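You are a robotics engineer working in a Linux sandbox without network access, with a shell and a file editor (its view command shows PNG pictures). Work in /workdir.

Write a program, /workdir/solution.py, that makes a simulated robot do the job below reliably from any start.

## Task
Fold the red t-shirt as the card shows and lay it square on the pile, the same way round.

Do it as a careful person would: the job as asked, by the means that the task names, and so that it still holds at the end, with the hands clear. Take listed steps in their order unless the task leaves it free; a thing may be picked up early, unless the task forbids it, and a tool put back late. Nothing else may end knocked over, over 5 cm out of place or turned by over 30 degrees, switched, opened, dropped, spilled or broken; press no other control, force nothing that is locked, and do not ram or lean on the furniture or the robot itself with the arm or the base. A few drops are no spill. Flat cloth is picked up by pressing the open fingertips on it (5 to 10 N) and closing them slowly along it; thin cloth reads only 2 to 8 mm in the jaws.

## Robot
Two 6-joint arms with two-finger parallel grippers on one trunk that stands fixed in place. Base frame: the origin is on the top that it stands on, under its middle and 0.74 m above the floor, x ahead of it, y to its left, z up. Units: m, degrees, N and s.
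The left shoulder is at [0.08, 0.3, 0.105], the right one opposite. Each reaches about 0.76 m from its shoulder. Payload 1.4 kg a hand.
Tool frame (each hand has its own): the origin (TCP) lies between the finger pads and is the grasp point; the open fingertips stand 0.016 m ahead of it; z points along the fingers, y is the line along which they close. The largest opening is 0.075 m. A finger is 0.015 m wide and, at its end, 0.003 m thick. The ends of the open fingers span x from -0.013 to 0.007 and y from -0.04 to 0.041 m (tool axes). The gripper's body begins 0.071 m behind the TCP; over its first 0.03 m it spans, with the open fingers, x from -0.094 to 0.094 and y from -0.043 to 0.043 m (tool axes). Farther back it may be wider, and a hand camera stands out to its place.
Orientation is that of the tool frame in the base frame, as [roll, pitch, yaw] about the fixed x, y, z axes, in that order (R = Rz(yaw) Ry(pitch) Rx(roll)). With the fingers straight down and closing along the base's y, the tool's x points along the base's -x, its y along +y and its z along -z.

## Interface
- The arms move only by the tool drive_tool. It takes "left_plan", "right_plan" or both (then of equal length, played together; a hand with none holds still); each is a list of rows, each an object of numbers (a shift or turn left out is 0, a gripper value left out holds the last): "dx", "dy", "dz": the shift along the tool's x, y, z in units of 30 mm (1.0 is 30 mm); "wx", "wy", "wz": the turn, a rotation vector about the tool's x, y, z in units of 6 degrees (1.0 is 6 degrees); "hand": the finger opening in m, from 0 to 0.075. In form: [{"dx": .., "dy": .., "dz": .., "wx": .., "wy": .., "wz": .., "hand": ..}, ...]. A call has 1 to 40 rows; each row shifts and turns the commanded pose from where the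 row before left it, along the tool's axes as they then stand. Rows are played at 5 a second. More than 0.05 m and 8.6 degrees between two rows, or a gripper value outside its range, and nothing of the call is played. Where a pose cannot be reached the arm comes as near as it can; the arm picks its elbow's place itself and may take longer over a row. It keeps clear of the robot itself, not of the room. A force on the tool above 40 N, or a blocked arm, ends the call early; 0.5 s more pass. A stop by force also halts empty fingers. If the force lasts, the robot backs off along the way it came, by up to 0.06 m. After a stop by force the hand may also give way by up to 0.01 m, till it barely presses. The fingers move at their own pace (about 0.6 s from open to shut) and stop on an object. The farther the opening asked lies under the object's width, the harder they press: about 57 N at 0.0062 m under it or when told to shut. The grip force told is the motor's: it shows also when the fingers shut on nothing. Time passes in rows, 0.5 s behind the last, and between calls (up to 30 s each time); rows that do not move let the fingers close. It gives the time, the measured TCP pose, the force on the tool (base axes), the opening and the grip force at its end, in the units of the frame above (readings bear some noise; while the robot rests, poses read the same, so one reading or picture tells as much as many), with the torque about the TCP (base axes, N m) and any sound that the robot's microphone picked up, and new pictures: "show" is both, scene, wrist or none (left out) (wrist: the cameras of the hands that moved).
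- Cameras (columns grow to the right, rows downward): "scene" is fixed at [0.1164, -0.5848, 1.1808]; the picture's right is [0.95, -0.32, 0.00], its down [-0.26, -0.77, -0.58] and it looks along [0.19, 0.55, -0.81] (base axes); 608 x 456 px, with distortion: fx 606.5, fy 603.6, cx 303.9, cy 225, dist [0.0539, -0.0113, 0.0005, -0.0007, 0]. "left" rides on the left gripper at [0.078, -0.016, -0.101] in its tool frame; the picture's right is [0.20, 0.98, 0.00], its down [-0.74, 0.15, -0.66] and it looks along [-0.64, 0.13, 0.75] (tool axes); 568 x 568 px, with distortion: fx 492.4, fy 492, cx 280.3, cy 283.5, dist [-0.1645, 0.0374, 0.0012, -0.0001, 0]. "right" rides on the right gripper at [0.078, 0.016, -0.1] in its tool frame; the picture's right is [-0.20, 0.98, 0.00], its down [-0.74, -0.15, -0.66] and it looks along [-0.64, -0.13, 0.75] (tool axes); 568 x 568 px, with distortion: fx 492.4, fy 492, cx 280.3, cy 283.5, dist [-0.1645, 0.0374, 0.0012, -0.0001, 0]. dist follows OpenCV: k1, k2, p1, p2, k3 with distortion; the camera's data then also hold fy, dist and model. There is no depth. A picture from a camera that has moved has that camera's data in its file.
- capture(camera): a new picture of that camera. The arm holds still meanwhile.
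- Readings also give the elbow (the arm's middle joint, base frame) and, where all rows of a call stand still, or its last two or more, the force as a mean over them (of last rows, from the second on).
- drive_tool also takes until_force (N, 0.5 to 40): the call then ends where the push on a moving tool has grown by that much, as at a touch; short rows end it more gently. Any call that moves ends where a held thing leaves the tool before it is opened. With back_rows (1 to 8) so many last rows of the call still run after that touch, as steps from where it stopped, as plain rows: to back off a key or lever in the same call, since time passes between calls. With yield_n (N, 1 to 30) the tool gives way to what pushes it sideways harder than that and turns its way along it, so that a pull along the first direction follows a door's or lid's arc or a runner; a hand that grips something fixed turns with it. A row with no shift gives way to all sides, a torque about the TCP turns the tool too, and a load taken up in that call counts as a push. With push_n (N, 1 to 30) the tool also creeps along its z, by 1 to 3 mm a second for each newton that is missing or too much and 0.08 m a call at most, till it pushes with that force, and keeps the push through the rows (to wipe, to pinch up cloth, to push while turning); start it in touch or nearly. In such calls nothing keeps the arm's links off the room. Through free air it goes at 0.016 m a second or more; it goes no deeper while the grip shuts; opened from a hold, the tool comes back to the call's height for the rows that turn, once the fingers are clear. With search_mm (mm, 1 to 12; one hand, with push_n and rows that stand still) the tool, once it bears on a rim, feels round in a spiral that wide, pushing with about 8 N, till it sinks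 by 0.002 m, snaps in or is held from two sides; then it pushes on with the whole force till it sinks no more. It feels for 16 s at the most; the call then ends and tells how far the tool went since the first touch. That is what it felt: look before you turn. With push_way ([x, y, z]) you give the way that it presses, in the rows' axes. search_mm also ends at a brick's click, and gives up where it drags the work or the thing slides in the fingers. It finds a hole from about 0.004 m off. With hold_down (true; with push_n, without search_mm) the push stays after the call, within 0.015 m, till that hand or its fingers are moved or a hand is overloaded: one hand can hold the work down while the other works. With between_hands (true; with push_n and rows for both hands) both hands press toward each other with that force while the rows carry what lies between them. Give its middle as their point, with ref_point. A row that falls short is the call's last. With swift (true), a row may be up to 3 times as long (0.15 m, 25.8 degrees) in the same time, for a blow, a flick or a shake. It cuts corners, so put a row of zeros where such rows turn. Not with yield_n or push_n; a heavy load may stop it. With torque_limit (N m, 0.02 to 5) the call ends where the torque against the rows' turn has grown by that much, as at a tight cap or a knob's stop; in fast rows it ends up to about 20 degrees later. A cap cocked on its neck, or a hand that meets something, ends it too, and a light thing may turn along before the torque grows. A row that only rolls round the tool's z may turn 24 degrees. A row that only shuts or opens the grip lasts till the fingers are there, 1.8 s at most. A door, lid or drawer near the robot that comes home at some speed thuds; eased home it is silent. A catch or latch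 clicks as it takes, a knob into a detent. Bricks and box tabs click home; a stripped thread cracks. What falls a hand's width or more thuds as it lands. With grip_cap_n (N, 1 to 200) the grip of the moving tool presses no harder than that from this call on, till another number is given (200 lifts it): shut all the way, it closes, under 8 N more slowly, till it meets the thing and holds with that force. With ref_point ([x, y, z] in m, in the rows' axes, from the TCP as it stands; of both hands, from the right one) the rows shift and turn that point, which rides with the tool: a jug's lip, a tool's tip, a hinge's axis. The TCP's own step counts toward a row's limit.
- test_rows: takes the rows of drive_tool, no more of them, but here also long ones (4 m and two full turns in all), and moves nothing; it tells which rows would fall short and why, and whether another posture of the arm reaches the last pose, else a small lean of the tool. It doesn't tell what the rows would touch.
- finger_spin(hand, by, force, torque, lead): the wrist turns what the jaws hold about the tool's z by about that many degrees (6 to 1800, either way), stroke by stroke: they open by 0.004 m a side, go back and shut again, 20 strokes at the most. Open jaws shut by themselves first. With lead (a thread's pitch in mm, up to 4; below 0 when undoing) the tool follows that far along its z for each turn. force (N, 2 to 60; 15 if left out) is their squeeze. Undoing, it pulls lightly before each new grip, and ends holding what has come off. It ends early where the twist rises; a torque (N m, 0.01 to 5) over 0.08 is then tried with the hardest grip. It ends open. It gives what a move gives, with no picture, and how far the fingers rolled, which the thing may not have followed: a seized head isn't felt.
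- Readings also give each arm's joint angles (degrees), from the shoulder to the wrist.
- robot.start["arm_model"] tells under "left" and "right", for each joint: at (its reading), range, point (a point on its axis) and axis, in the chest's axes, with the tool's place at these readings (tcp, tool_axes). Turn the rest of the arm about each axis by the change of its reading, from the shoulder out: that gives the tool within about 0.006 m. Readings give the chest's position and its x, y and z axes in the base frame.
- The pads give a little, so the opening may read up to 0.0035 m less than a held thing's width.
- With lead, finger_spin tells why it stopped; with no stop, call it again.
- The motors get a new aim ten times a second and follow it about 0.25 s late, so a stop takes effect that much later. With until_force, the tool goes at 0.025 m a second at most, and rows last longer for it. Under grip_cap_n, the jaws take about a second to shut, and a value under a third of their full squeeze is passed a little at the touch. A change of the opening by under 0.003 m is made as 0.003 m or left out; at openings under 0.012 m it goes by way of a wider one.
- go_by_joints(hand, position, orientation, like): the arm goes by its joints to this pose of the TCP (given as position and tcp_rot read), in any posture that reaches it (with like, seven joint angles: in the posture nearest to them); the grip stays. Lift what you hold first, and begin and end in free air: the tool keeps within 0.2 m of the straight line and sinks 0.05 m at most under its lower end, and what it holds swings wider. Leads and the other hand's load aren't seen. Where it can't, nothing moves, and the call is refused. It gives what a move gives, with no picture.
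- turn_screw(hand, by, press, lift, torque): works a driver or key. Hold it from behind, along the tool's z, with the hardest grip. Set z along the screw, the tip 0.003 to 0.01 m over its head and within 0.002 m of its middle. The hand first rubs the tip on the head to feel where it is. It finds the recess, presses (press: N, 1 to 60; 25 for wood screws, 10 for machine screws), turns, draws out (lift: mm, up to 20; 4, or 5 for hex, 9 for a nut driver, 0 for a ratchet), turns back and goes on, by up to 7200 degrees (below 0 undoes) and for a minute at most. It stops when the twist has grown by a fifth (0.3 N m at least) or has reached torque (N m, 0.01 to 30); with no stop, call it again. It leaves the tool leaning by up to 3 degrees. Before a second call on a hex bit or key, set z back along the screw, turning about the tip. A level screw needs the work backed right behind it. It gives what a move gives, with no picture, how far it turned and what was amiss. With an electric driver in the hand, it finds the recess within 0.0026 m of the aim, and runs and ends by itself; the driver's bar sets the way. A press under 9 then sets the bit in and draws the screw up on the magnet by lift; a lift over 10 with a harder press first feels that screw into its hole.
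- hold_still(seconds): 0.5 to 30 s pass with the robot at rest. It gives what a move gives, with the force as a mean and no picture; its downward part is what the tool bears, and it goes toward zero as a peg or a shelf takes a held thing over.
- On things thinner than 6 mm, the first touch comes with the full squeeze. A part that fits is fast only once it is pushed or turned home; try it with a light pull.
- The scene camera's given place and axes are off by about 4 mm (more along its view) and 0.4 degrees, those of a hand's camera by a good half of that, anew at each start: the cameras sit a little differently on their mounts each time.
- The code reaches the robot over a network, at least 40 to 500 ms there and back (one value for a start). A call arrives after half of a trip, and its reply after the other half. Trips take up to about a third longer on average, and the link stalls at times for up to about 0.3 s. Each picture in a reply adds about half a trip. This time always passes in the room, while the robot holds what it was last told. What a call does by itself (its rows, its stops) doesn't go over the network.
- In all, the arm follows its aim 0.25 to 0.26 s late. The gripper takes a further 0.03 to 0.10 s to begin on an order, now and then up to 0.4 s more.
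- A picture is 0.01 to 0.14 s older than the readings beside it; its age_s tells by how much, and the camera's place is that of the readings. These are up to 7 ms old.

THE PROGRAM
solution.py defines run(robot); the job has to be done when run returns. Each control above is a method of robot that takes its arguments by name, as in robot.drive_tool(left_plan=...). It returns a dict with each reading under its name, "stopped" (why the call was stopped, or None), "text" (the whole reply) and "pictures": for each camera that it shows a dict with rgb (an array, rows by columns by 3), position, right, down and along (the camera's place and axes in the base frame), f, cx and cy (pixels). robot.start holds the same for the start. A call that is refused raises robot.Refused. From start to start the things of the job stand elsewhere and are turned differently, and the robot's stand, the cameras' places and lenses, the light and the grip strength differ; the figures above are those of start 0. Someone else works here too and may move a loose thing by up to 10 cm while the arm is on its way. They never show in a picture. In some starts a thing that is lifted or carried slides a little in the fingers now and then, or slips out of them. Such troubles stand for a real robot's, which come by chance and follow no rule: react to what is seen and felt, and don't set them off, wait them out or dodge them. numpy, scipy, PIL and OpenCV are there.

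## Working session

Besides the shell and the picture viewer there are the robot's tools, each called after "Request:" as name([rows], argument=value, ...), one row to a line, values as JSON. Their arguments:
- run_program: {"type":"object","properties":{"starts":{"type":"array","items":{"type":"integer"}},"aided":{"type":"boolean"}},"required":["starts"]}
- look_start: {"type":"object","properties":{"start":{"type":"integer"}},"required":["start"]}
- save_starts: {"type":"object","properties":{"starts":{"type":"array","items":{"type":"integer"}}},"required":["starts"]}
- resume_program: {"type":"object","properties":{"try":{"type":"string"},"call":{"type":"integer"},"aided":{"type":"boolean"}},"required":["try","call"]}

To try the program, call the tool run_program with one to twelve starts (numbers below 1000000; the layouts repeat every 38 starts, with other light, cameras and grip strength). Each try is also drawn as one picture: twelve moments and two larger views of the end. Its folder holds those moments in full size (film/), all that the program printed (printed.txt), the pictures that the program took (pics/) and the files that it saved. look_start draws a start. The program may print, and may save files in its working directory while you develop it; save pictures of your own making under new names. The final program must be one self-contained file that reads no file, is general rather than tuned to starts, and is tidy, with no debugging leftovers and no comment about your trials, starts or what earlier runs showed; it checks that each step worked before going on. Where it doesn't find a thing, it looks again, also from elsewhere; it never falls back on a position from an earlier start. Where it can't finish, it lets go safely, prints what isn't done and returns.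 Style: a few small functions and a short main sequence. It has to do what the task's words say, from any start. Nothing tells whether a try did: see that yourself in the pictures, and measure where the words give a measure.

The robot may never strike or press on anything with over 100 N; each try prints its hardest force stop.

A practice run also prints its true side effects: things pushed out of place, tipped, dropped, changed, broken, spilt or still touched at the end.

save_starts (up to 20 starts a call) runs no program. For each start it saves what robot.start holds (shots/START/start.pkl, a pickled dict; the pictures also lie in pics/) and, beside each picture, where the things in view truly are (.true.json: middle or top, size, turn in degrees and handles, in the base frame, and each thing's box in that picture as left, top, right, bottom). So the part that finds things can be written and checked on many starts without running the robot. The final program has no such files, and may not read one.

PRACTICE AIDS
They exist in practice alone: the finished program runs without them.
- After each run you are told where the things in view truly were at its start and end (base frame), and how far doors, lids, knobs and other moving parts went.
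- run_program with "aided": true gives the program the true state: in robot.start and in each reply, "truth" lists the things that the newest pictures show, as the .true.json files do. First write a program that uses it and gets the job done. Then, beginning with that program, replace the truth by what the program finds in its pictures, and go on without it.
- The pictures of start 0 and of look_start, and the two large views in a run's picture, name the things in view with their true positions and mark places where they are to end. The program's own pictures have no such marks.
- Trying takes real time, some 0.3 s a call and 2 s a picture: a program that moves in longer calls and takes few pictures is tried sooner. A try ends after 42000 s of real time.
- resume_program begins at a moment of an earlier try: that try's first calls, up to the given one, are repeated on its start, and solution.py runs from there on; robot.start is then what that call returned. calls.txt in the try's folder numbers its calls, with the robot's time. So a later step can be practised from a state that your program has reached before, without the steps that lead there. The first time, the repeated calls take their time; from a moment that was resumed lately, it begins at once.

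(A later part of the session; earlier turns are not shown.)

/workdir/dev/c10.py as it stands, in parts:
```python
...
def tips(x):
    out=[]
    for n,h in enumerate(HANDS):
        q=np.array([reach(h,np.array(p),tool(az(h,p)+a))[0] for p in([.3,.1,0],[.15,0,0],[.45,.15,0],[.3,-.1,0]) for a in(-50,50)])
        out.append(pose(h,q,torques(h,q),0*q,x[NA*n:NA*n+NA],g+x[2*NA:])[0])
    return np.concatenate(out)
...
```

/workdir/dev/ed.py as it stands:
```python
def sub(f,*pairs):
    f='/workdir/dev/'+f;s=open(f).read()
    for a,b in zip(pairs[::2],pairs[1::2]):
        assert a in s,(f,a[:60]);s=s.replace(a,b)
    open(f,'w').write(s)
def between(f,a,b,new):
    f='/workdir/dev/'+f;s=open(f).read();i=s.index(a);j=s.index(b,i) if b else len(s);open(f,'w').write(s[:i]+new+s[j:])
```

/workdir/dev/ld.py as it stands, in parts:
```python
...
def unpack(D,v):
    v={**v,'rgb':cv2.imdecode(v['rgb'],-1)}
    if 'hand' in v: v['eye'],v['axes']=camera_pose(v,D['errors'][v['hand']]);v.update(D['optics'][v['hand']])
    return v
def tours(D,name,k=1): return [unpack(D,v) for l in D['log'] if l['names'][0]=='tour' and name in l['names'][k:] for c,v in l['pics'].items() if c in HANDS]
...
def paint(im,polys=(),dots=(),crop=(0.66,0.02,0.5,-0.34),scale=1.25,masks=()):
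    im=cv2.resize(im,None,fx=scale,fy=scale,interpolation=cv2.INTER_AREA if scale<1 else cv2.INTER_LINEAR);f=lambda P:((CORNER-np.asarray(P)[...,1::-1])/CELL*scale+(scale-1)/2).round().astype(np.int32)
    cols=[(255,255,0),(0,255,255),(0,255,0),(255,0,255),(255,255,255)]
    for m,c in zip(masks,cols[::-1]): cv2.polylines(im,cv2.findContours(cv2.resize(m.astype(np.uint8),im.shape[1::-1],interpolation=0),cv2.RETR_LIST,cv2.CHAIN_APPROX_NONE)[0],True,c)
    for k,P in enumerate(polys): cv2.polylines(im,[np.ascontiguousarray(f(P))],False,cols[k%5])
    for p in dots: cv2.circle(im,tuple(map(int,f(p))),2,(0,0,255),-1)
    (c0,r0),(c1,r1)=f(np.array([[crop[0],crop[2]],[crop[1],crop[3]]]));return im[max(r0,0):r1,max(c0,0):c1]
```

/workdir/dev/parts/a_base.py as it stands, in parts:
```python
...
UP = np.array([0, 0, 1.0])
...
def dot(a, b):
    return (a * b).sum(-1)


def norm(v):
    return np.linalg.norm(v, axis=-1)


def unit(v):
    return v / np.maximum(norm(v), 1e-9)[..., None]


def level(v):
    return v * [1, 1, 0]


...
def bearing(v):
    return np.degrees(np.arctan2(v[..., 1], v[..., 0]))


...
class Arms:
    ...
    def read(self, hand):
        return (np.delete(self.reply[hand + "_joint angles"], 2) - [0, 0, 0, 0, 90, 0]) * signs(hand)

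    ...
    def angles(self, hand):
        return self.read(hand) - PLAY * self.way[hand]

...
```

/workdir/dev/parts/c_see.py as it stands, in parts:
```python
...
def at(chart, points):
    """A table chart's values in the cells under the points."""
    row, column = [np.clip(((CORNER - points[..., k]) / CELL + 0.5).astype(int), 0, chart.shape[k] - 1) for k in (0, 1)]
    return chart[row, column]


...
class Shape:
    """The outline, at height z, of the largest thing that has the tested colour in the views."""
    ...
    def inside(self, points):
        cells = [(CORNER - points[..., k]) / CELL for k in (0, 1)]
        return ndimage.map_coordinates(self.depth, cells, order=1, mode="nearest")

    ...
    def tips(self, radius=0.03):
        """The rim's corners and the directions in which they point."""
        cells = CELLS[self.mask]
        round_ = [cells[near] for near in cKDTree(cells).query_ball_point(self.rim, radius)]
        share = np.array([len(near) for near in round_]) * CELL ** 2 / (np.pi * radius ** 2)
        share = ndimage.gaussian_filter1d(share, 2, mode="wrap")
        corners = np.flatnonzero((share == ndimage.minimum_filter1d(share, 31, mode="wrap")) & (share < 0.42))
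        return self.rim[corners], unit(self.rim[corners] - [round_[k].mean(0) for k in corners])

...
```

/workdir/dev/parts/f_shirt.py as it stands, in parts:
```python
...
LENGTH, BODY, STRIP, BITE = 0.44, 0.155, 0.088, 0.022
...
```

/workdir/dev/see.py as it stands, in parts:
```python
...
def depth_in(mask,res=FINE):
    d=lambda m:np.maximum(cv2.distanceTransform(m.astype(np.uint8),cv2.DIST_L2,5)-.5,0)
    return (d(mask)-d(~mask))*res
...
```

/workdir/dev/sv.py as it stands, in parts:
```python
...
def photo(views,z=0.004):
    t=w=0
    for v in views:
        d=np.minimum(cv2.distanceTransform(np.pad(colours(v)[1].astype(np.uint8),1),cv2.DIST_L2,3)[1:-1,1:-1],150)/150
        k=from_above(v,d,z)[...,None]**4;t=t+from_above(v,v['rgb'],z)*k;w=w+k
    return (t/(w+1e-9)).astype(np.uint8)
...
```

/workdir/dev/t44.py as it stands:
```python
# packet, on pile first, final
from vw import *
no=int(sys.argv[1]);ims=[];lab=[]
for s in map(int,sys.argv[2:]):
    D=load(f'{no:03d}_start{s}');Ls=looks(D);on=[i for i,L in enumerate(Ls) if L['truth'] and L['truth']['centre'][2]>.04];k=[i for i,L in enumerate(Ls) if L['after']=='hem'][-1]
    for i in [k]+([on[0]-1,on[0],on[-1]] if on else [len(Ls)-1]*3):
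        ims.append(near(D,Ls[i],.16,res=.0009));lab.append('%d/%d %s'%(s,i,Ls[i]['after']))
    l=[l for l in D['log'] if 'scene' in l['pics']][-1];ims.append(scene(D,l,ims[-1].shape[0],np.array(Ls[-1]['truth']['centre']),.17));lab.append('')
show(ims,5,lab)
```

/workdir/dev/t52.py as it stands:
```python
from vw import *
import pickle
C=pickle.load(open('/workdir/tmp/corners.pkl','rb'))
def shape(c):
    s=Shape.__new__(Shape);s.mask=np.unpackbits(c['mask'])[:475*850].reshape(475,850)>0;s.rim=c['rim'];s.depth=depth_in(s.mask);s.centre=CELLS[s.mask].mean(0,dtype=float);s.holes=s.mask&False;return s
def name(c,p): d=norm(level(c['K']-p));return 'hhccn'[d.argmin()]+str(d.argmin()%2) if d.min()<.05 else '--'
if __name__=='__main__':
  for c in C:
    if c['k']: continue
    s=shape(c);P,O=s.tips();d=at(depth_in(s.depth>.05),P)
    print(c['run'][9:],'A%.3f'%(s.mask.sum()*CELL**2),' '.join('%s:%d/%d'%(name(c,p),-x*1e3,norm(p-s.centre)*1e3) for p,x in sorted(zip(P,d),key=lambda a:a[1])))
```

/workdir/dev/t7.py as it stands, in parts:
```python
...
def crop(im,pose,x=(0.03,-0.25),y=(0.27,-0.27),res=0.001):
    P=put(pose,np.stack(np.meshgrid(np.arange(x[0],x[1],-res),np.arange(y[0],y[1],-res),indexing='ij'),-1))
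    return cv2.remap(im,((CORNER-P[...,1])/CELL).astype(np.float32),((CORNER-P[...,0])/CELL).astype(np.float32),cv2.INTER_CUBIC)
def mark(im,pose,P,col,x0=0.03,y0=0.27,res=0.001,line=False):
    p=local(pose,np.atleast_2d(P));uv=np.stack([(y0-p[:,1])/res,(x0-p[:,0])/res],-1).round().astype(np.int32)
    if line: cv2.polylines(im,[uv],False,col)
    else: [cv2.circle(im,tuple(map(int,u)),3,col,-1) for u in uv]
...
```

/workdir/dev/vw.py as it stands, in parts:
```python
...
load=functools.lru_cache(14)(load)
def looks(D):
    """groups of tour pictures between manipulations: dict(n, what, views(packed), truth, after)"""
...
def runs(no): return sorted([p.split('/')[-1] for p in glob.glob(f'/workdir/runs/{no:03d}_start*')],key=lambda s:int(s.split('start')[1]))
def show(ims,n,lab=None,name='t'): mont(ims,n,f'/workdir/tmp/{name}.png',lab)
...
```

View /workdir/tmp/t1.png

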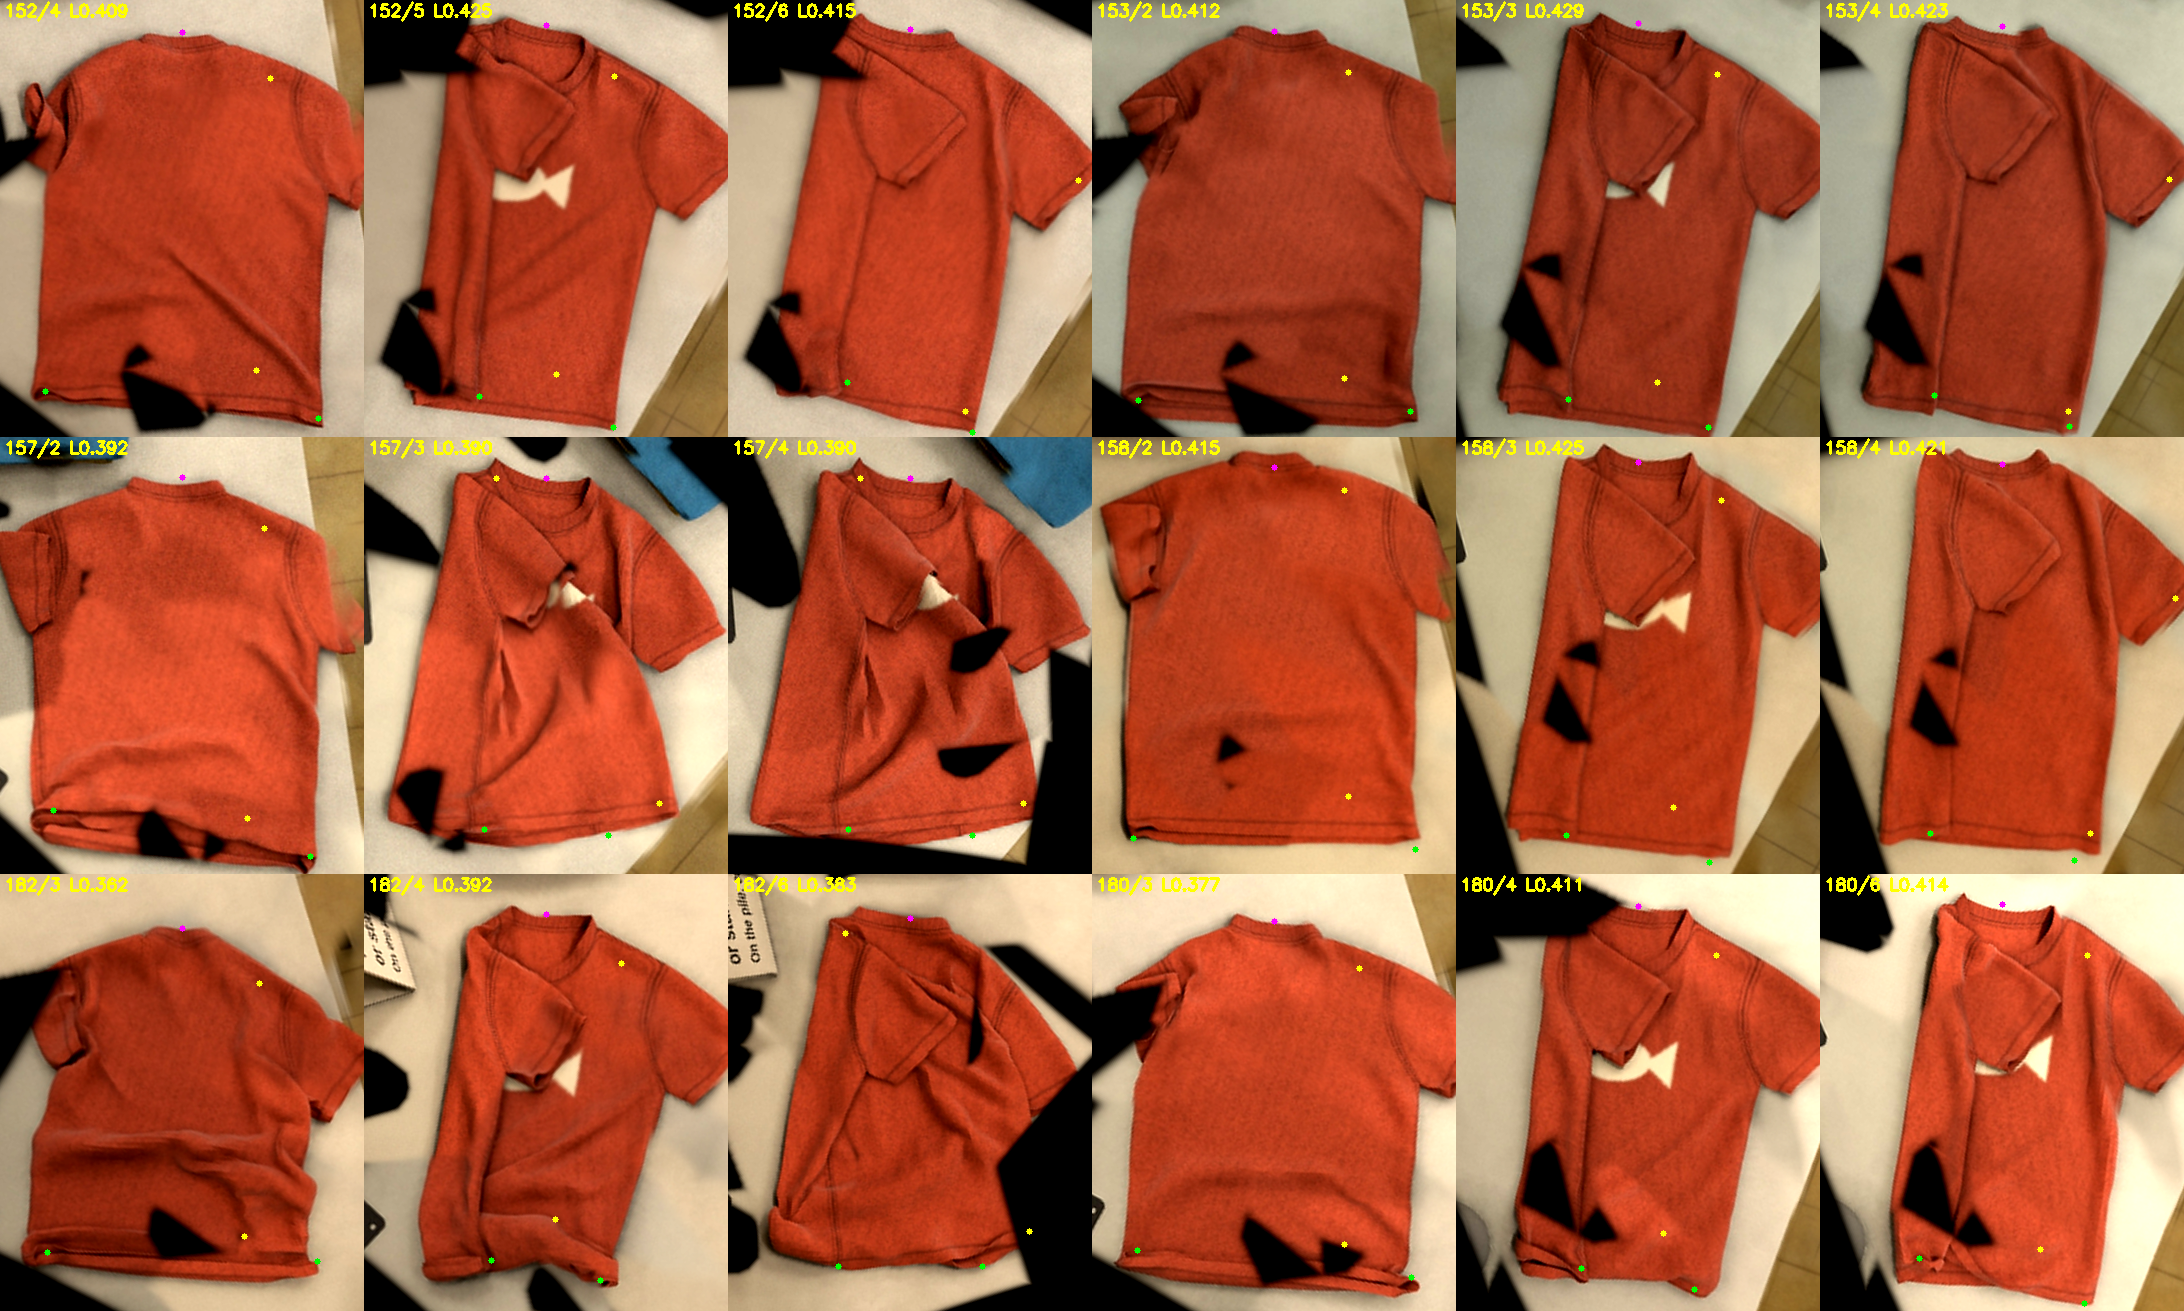

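```bash
cd /workdir/dev; cat > t54.py <<'E'
from vw import *
ims=[]
for s in (163,186):
    D=load('036_start%d'%s);V=tours(D,'calibrate');R=D['room']
    ims.append(paint(photo(V,0,2),[P['tips'][1:-2,0] for P in D['paths'] if len(P['hands'])==1][:9],crop=(.75,-.15,.5,-.85),scale=1.1,masks=[R['free'],R['fixed']>0]))
show(ims,2)
E
python t54.py; python - <<'E'
from vw import *
for s in (152,153,158,180,186):
    D=load('036_start%d'%s);o=[]
    for L in looks(D):
        t=L['truth']
        if t and t['centre'][2]>.04:
            C=np.array(t['corners']);o.append('%dx%d h%d'%(*sorted([1e3*norm(C[1]-C[0]),1e3*norm(C[2]-C[1])])[::-1],t['top_z']*1e3))
    print(s,o)
print({k:v for k,v in troom.LY[0]['folded blue t-shirt'].items() if k in('size','top_z')})
E
```

```text
152 ['205x160 h79', '207x160 h80', '205x161 h79', '207x160 h77']
153 ['203x178 h86', '201x177 h80', '207x177 h84', '199x179 h83', '199x177 h85']
158 ['219x164 h87', '218x165 h81', '220x166 h81', '213x168 h81']
180 ['213x157 h86']
186 ['210x178 h80', '215x179 h75', '210x179 h76', '211x179 h76', '212x178 h76', '214x177 h76', '213x179 h77', '209x177 h77', '209x178 h76', '209x179 h77']
{'size': [0.189, 0.229, 0.021]}
```

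View /workdir/tmp/t.png

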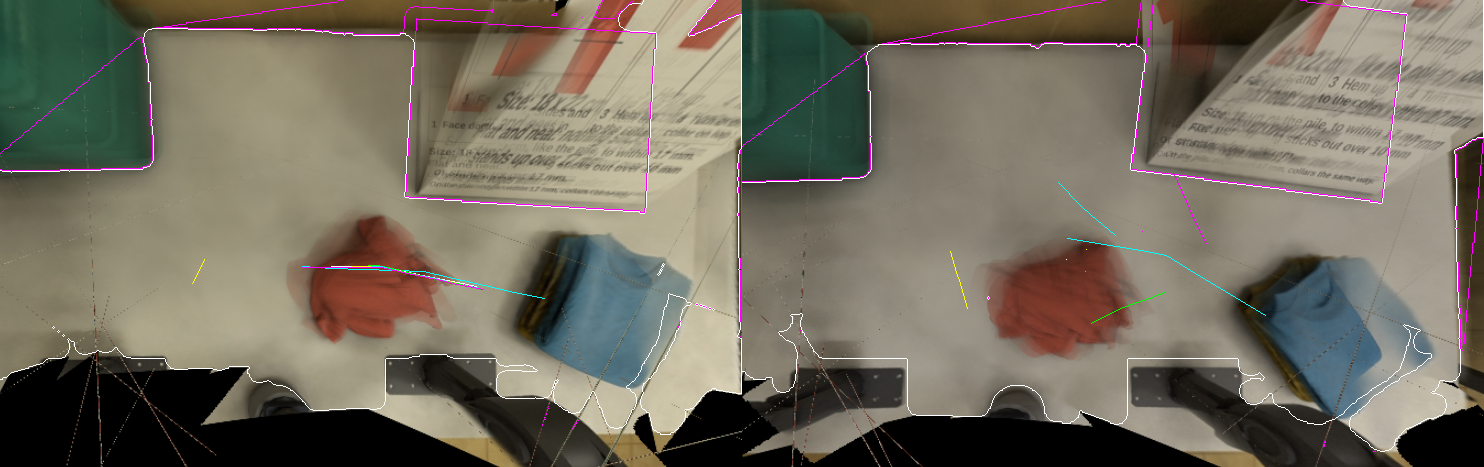

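```bash
cd /workdir/dev; python t44.py 36 152 153 158 180; python - <<'E'
from vw import *
D=load('036_start152');L=looks(D)[-1];print(L['truth'])
E
```

```text
{'name': 'red t-shirt', 'centre': [0.468, 0.316, 0.054], 'corners': [[0.323, 0.318, 0.048], [0.489, 0.194, 0.058], [0.597, 0.313, 0.058], [0.449, 0.451, 0.06]], 'top_z': 0.077, 'own_corners': [[0.385, 0.34, 0.049], [0.447, 0.4, 0.047], [0.387, 0.317, 0.063], [0.456, 0.358, 0.046]], 'lies_open': 0.29, 'neck': [0.373, 0.398, 0.037]}
```

View /workdir/tmp/t.png

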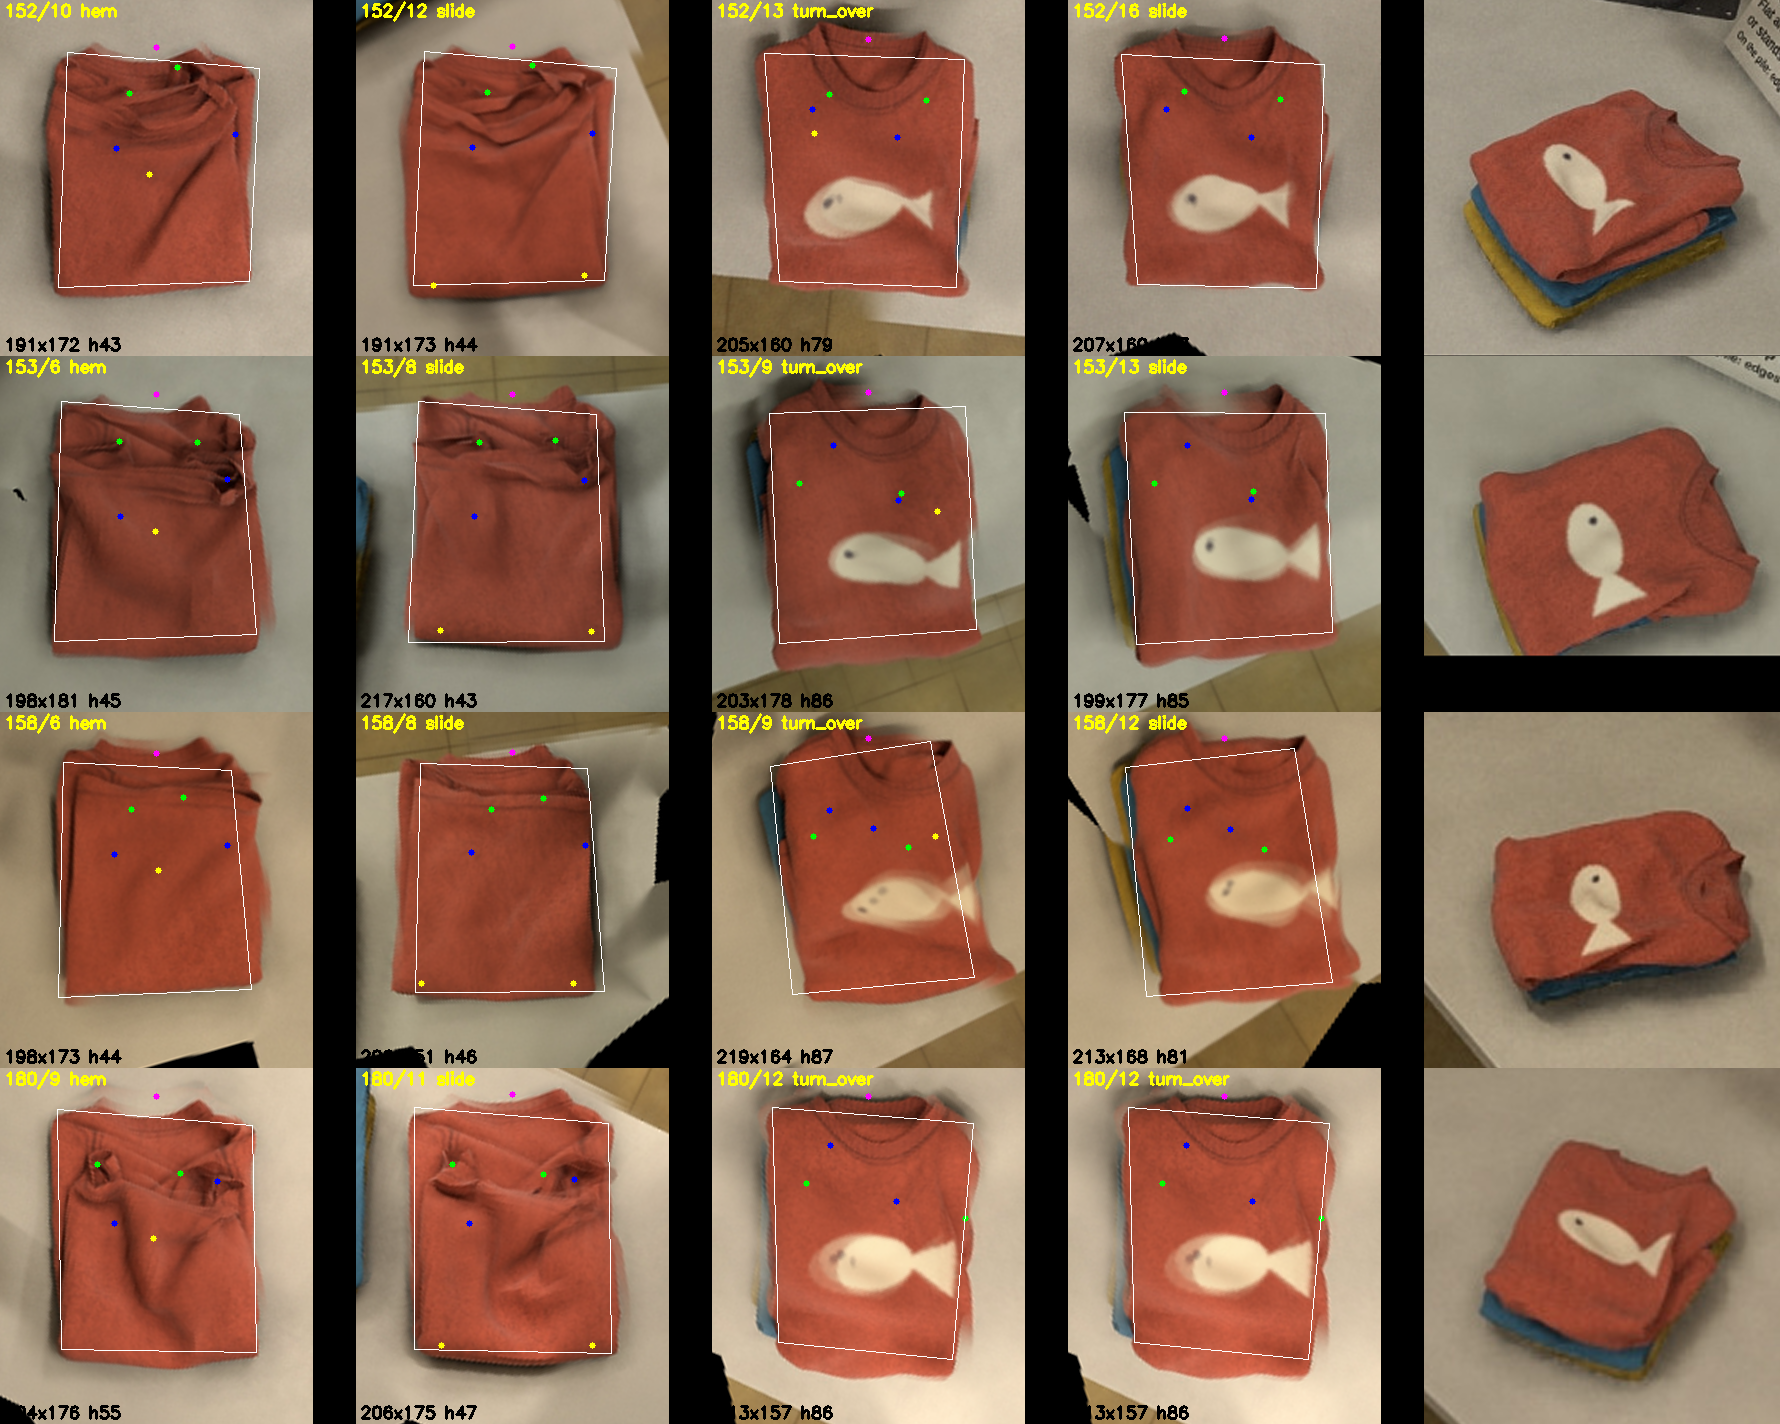

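```bash
cd /workdir/dev; cat > t55.py <<'E'
from t52 import *
def crooked(s,a,b): return np.abs(s.inside(np.linspace(a,b,12)[1:-1])).max()
def choose(s,c):
    P,O=s.tips();apart=norm(P[:,None]-P)
    if c['held'] is None:
        collar=apart[at(depth_in(s.depth>.05),P).argmin()]<.08;w=apart-collar-collar[:,None];f=w.max(1).argmax();return P,[f,w[f].argmax()],''
    H=level(c['held']);ac=unit(H[0]-H[1]);aw=np.cross(ac,UP);aw*=np.sign(dot(aw,s.centre-H[0]))
    f=dot(P,aw).argmax();cr=np.array([crooked(s,P[f],p) for p in P]);hem=(cr<.012)&(apart[f]>.2)&(apart[f]<.33)
    g=(apart[f]+hem).argmax();return P,[f,g],'H%d/%d'%(apart[f,g]*100,cr[g]*1e3) if hem[g] else ''
ims=[];lab=[]
for c in C:
    s=shape(c);P,b,txt=choose(s,c)
    if not c['k']: print(c['run'][9:],name(c,P[b[0]]),name(c,P[b[1]]),end=' | ');continue
    im=cv2.imdecode(c['photo'],1);g=np.r_[s.centre[:2],0];h=.3;res=.0026
    im=crop(im,g,(h,-h),(h,-h),res);m=lambda P,c,**k:mark(im,g,P,c,h,h,res,**k);K=c['K']
    m(K[:2],(0,255,0));m(K[2:4],(0,0,255));m(P,(0,0,0));m(P[b],(255,255,0),line=True)
    ims.append(im);lab.append('%s/%d %s'%(c['run'][9:],c['k'],txt))
show(ims,8,lab)
E
python t55.py
```

```text
114 c0 c1 | 117 c0 c1 | 120 c0 -- | 121 c0 c1 | 125 c1 c0 | 127 c0 -- | 130 c0 c1 | 133 c0 c1 | 134 c0 c1 | 142 c0 -- | 148 -- c0 | 151 c0 c1 | 152 c0 c1 | 153 c0 c1 | 156 c0 c1 | 157 c0 c1 | 158 c0 -- | 163 c1 c0 | 165 c0 -- | 171 c0 c1 | 172 c0 c1 | 180 c0 -- | 182 c0 c1 | 186 -- c0 | 
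```

View /workdir/tmp/t.png

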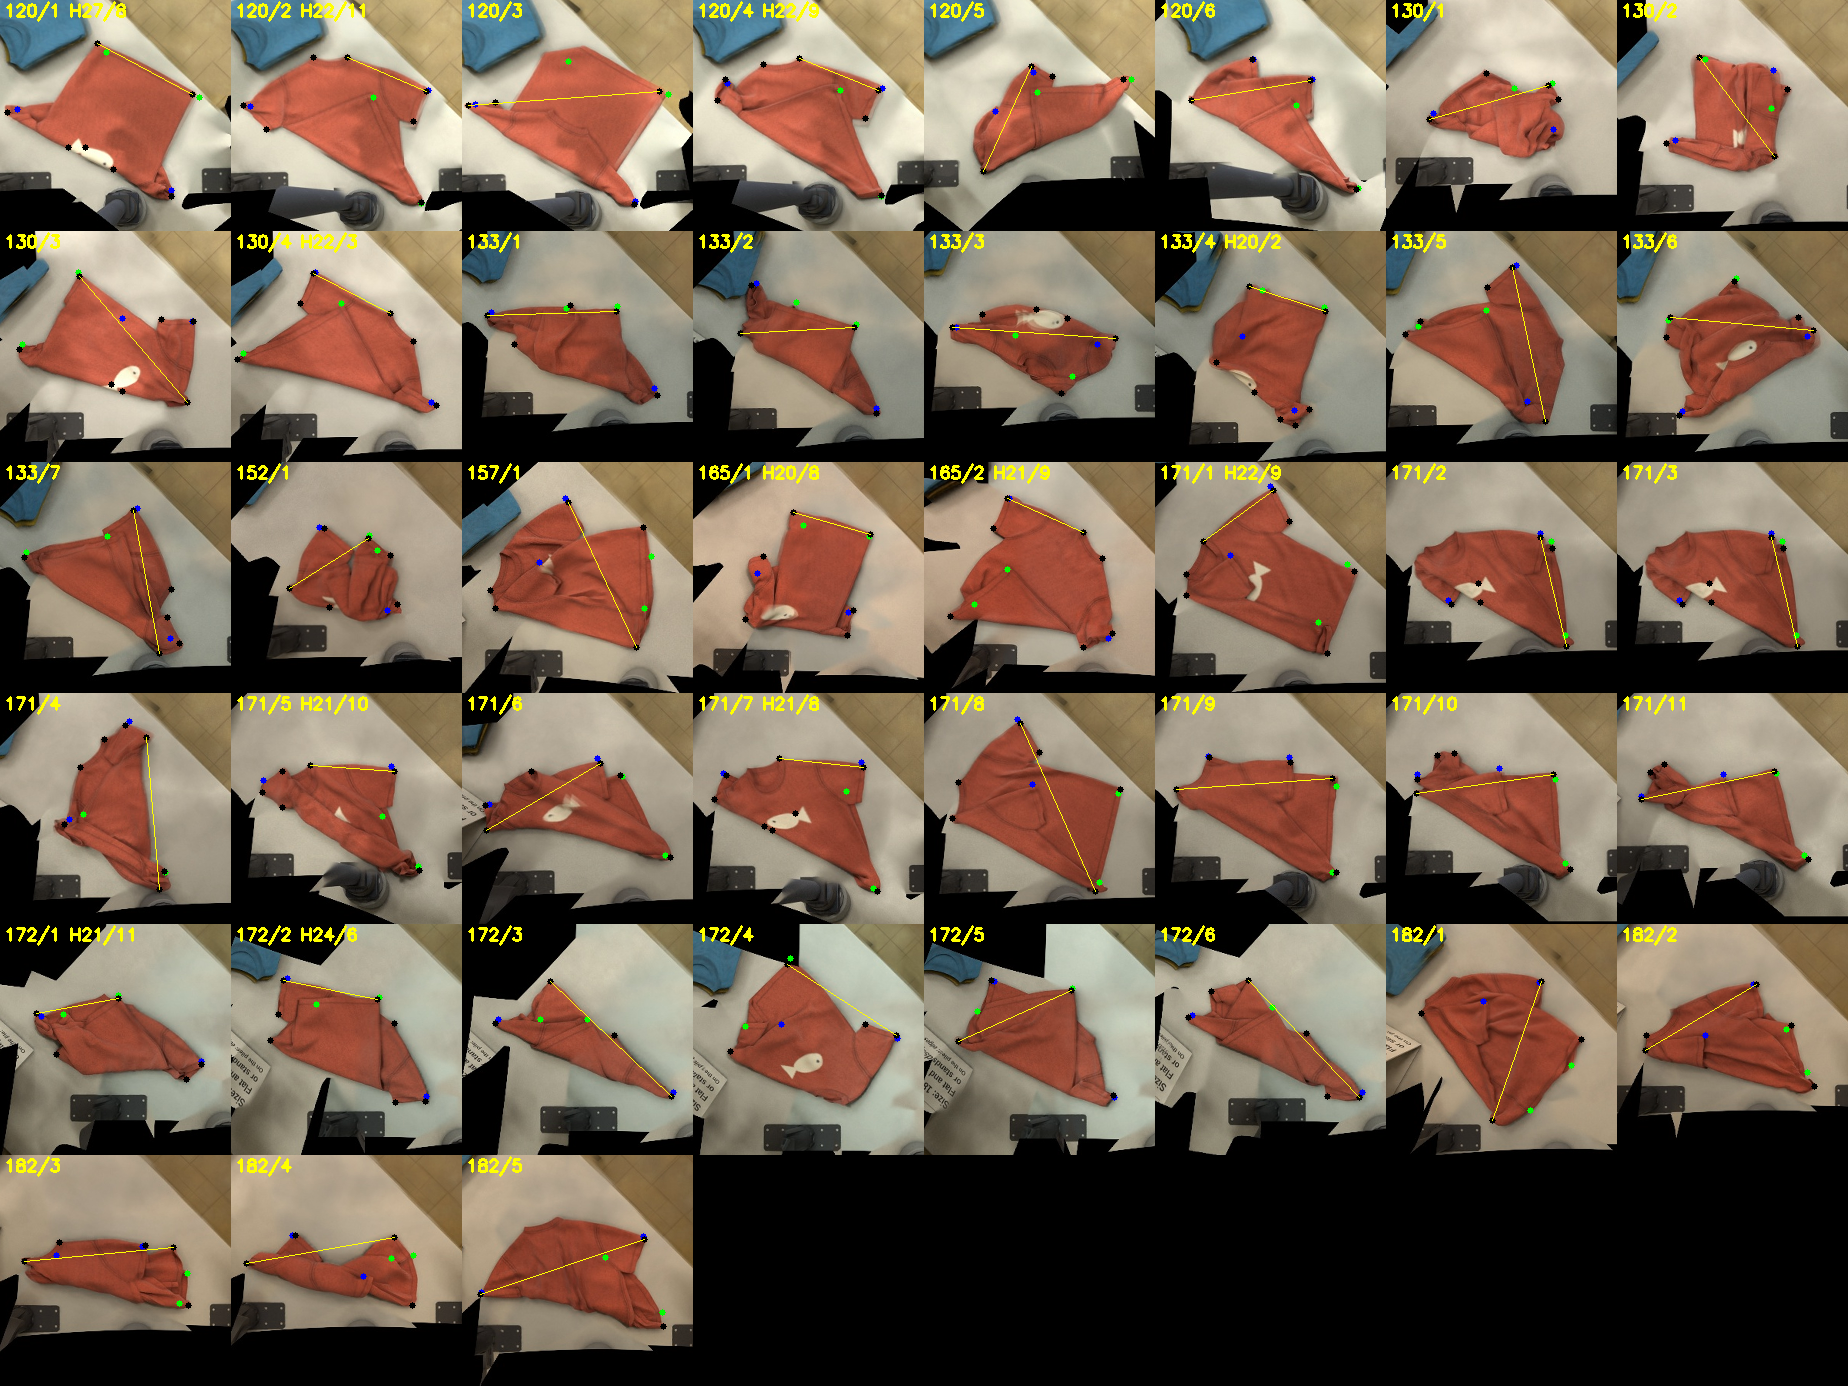

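```bash
cd /workdir/dev; python - <<'E'
from ed import *
sub('parts/c_see.py','''        """The rim's corners and the directions in which they point."""''','''        """The rim's corners, the directions in which they point, and their angles."""''',
"return self.rim[corners], unit(self.rim[corners] - [round_[k].mean(0) for k in corners])","return self.rim[corners], unit(self.rim[corners] - [round_[k].mean(0) for k in corners]), 360 * share[corners]")
sub('t55.py',"P,O=s.tips()","P,O,A=s.tips()","(cr<.012)&(apart[f]>.2)&(apart[f]<.33)","(cr<.016)&(apart[f]>.19)&(apart[f]<.33)&(A<120)","'H%d/%d'%(apart[f,g]*100,cr[g]*1e3)","'H%d/%d/%d'%(apart[f,g]*100,cr[g]*1e3,A[g])")
E
python t55.py >/dev/null; cp ../tmp/t.png ../tmp/t1.png; cat > t56.py <<'E'
from vw import *
ims=[];lab=[]
for r in runs(35)+runs(36):
    D=load(r);L=[L for L in looks(D) if len(L['views'])>=6][0];V=[unpack(D,v) for v in L['views']][-8:];t=L['truth'];K=np.array(t['own_corners']+[t['neck']]);c=np.array(t['centre']);g=np.r_[c[:2],bearing(K[4]-c)];h=.14;res=.0012
    im=crop(photo(V,.012),g,(h,-h),(h,-h),res);m=lambda P,c,**k:mark(im,g,P,c,h,h,res,**k)
    for z,col in ((.004,(0,0,255)),(.012,(255,255,0))):
        s=Shape(V,is_red,z,doubt=.1);P,O,A=s.tips();apart=norm(P[:,None]-P);collar=apart[at(depth_in(s.depth>.05),P).argmin()]<.08;w=apart-collar-collar[:,None];f=w.max(1).argmax();b=[f,w[f].argmax()]
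        m(s.rim,col,line=True);m(P[b]-.012*O[b],col)
    ims.append(im);lab.append(r[9:]);load.cache_clear()
show(ims,8,lab)
E
python t56.py
```

```text
(no output)
```

View /workdir/tmp/t1.png

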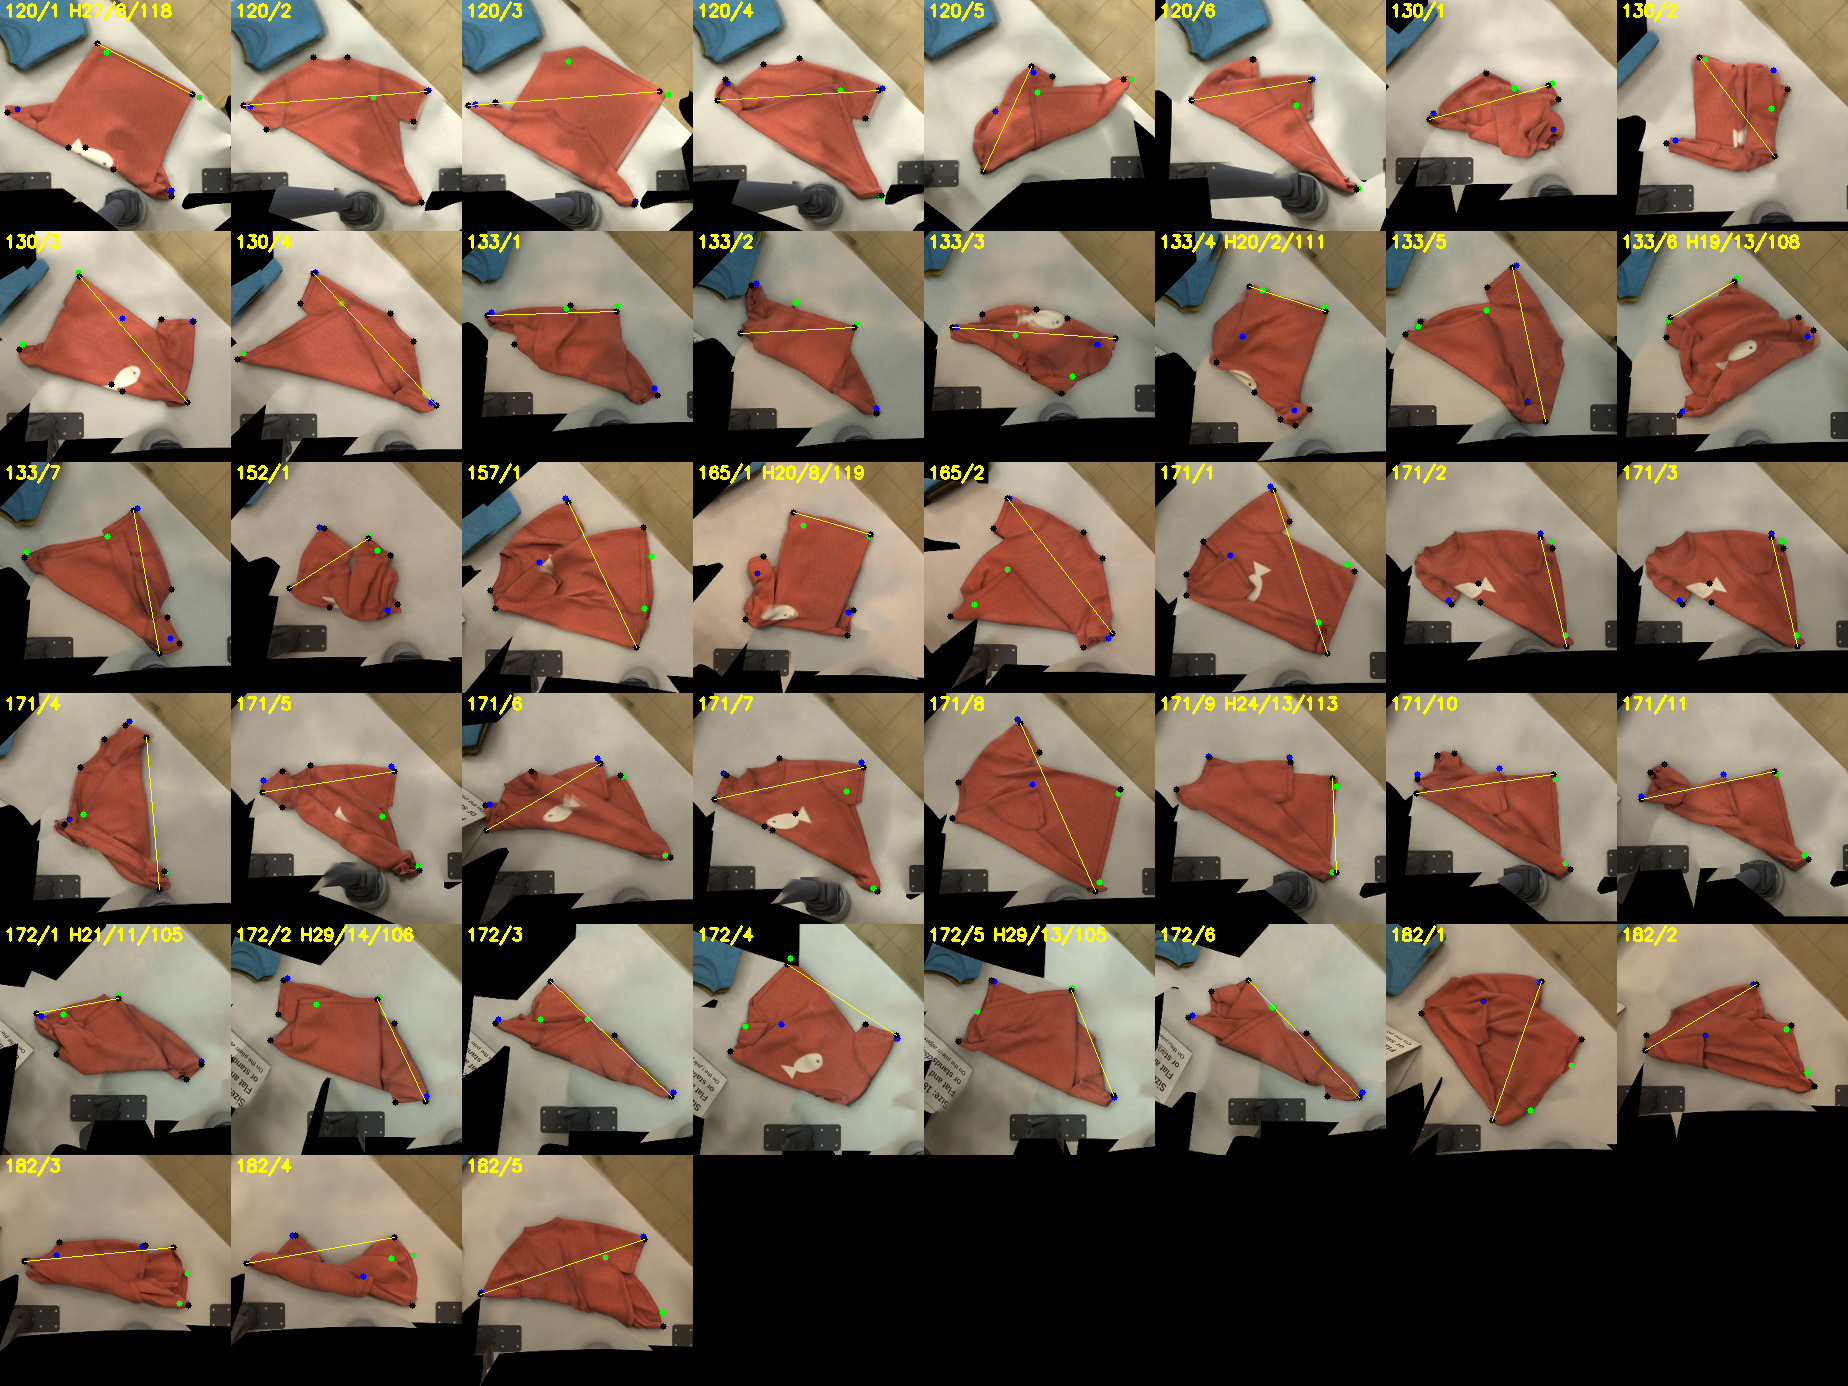

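View /workdir/tmp/t.png

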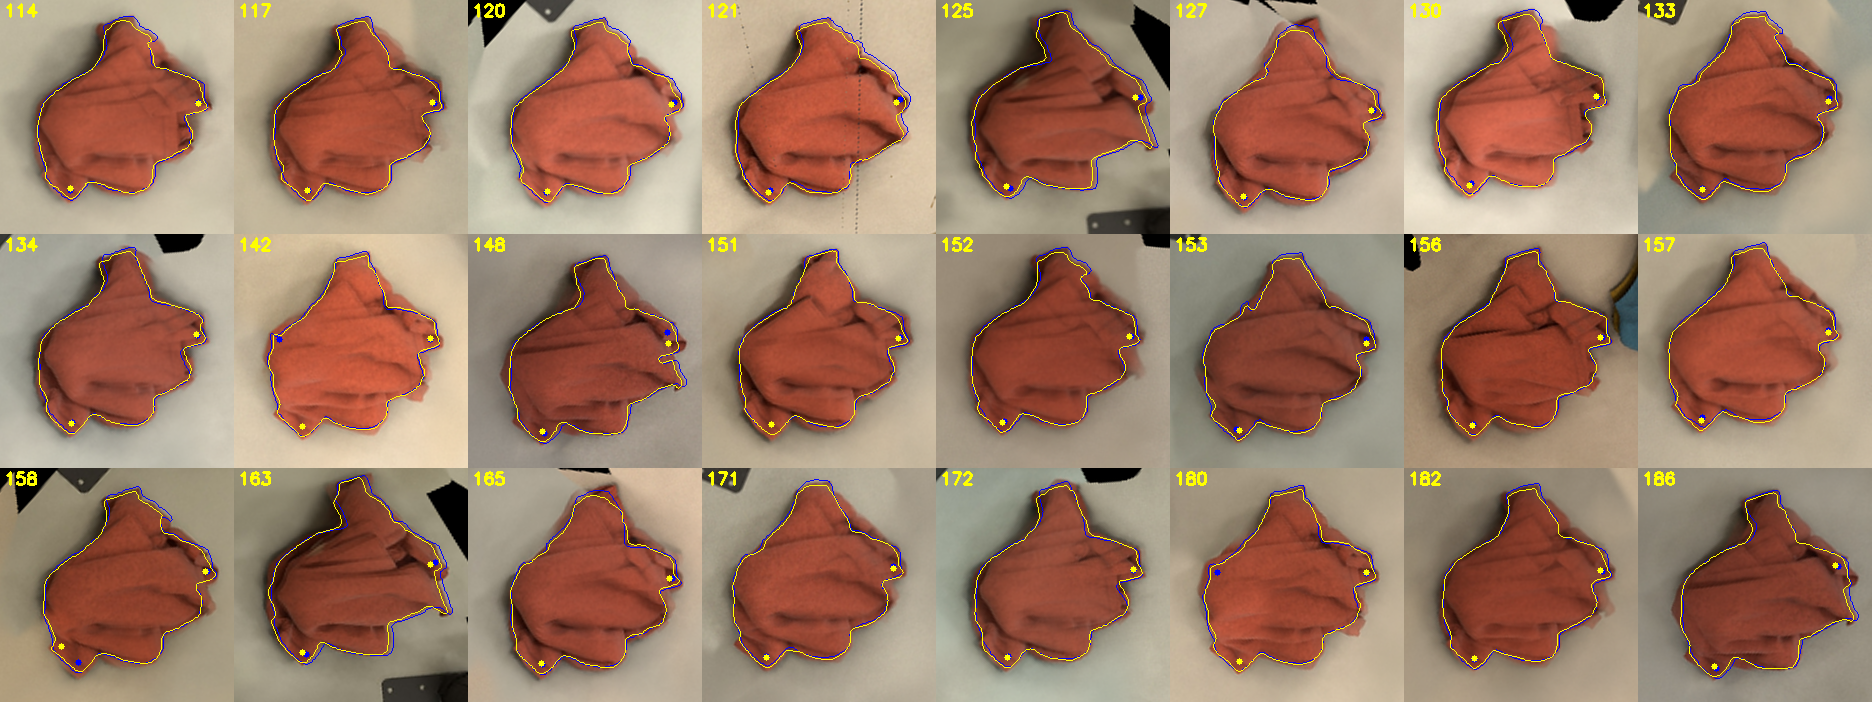

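```bash
cd /workdir/dev; python - <<'E'
from vw import *
import re
for r in runs(35)+runs(36):
    D=load(r);T=open(f'/workdir/runs/{r}/notes.txt').read().split('\n');o=[]
    for p in D.get('paths',[]):
        l=[l for l in D['log'] if l['n']==p['n']+3]
        if l and l[0]['names'][:3]==['pinch','hang_and_lay','lay_by_hem']:
            i=[i for i,t in enumerate(T) if t.startswith('#%d '%l[0]['n'])][0];f=[t for t in T[i:i+40] if 'flat_frame<' in t];m=[t for t in T[i:i+40] if 'fit<hem_frame' in t];g=[t for t in T[i:i+20] if t.startswith('    tighten')]
            o.append('laid %.3f taut %s miss %s seen %s'%(norm(level(p['tips'][4,0]-p['tips'][-3,0]))+BITE,g and g[0].split()[-1],m and m[0].split()[-1],f and f[0].split()[-1]))
    print(r[1:3],r[9:],' | '.join(o));load.cache_clear()
E
```

```text
35 114 laid 0.365 taut 0.27 miss [] seen None | laid 0.410 taut 0.284 miss [] seen -0.362
35 117 laid 0.410 taut 0.281 miss [] seen -0.428
35 120 laid 0.365 taut 0.275 miss [] seen None
35 121 
35 125 
35 127 laid 0.410 taut 0.286 miss [] seen -0.423
35 130 laid 0.365 taut 0.29 miss [] seen -0.373
35 133 laid 0.365 taut 0.266 miss [] seen None | laid 0.365 taut 0.264 miss [] seen None
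35 134 laid 0.365 taut 0.292 miss [] seen -0.381
35 142 
35 148 laid 0.410 taut 0.285 miss [] seen -0.426
35 151 laid 0.410 taut 0.287 miss [] seen -0.42
36 152 laid 0.410 taut 0.281 miss 0.07 seen -0.407
36 153 laid 0.410 taut 0.297 miss 0.125 seen -0.428
36 156 
36 157 laid 0.410 taut 0.285 miss 0.13 seen -0.412 | laid 0.410 taut 0.282 miss [] seen [] | laid 0.365 taut 0.297 miss 0.264 seen -0.352
36 158 laid 0.410 taut 0.282 miss 0.108 seen -0.428
36 163 laid 0.410 taut 0.277 miss 0.286 seen None | laid 0.410 taut 0.296 miss 0.212 seen -0.408
36 165 laid 0.410 taut 0.296 miss 0.047 seen -0.423
36 171 laid 0.410 taut 0.287 miss 0.072 seen -0.399
36 172 
36 180 laid 0.410 taut 0.284 miss 0.061 seen -0.403
36 182 laid 0.365 taut 0.285 miss 0.132 seen -0.382
36 186 laid 0.410 taut 0.293 miss 0.186 seen -0.405
```

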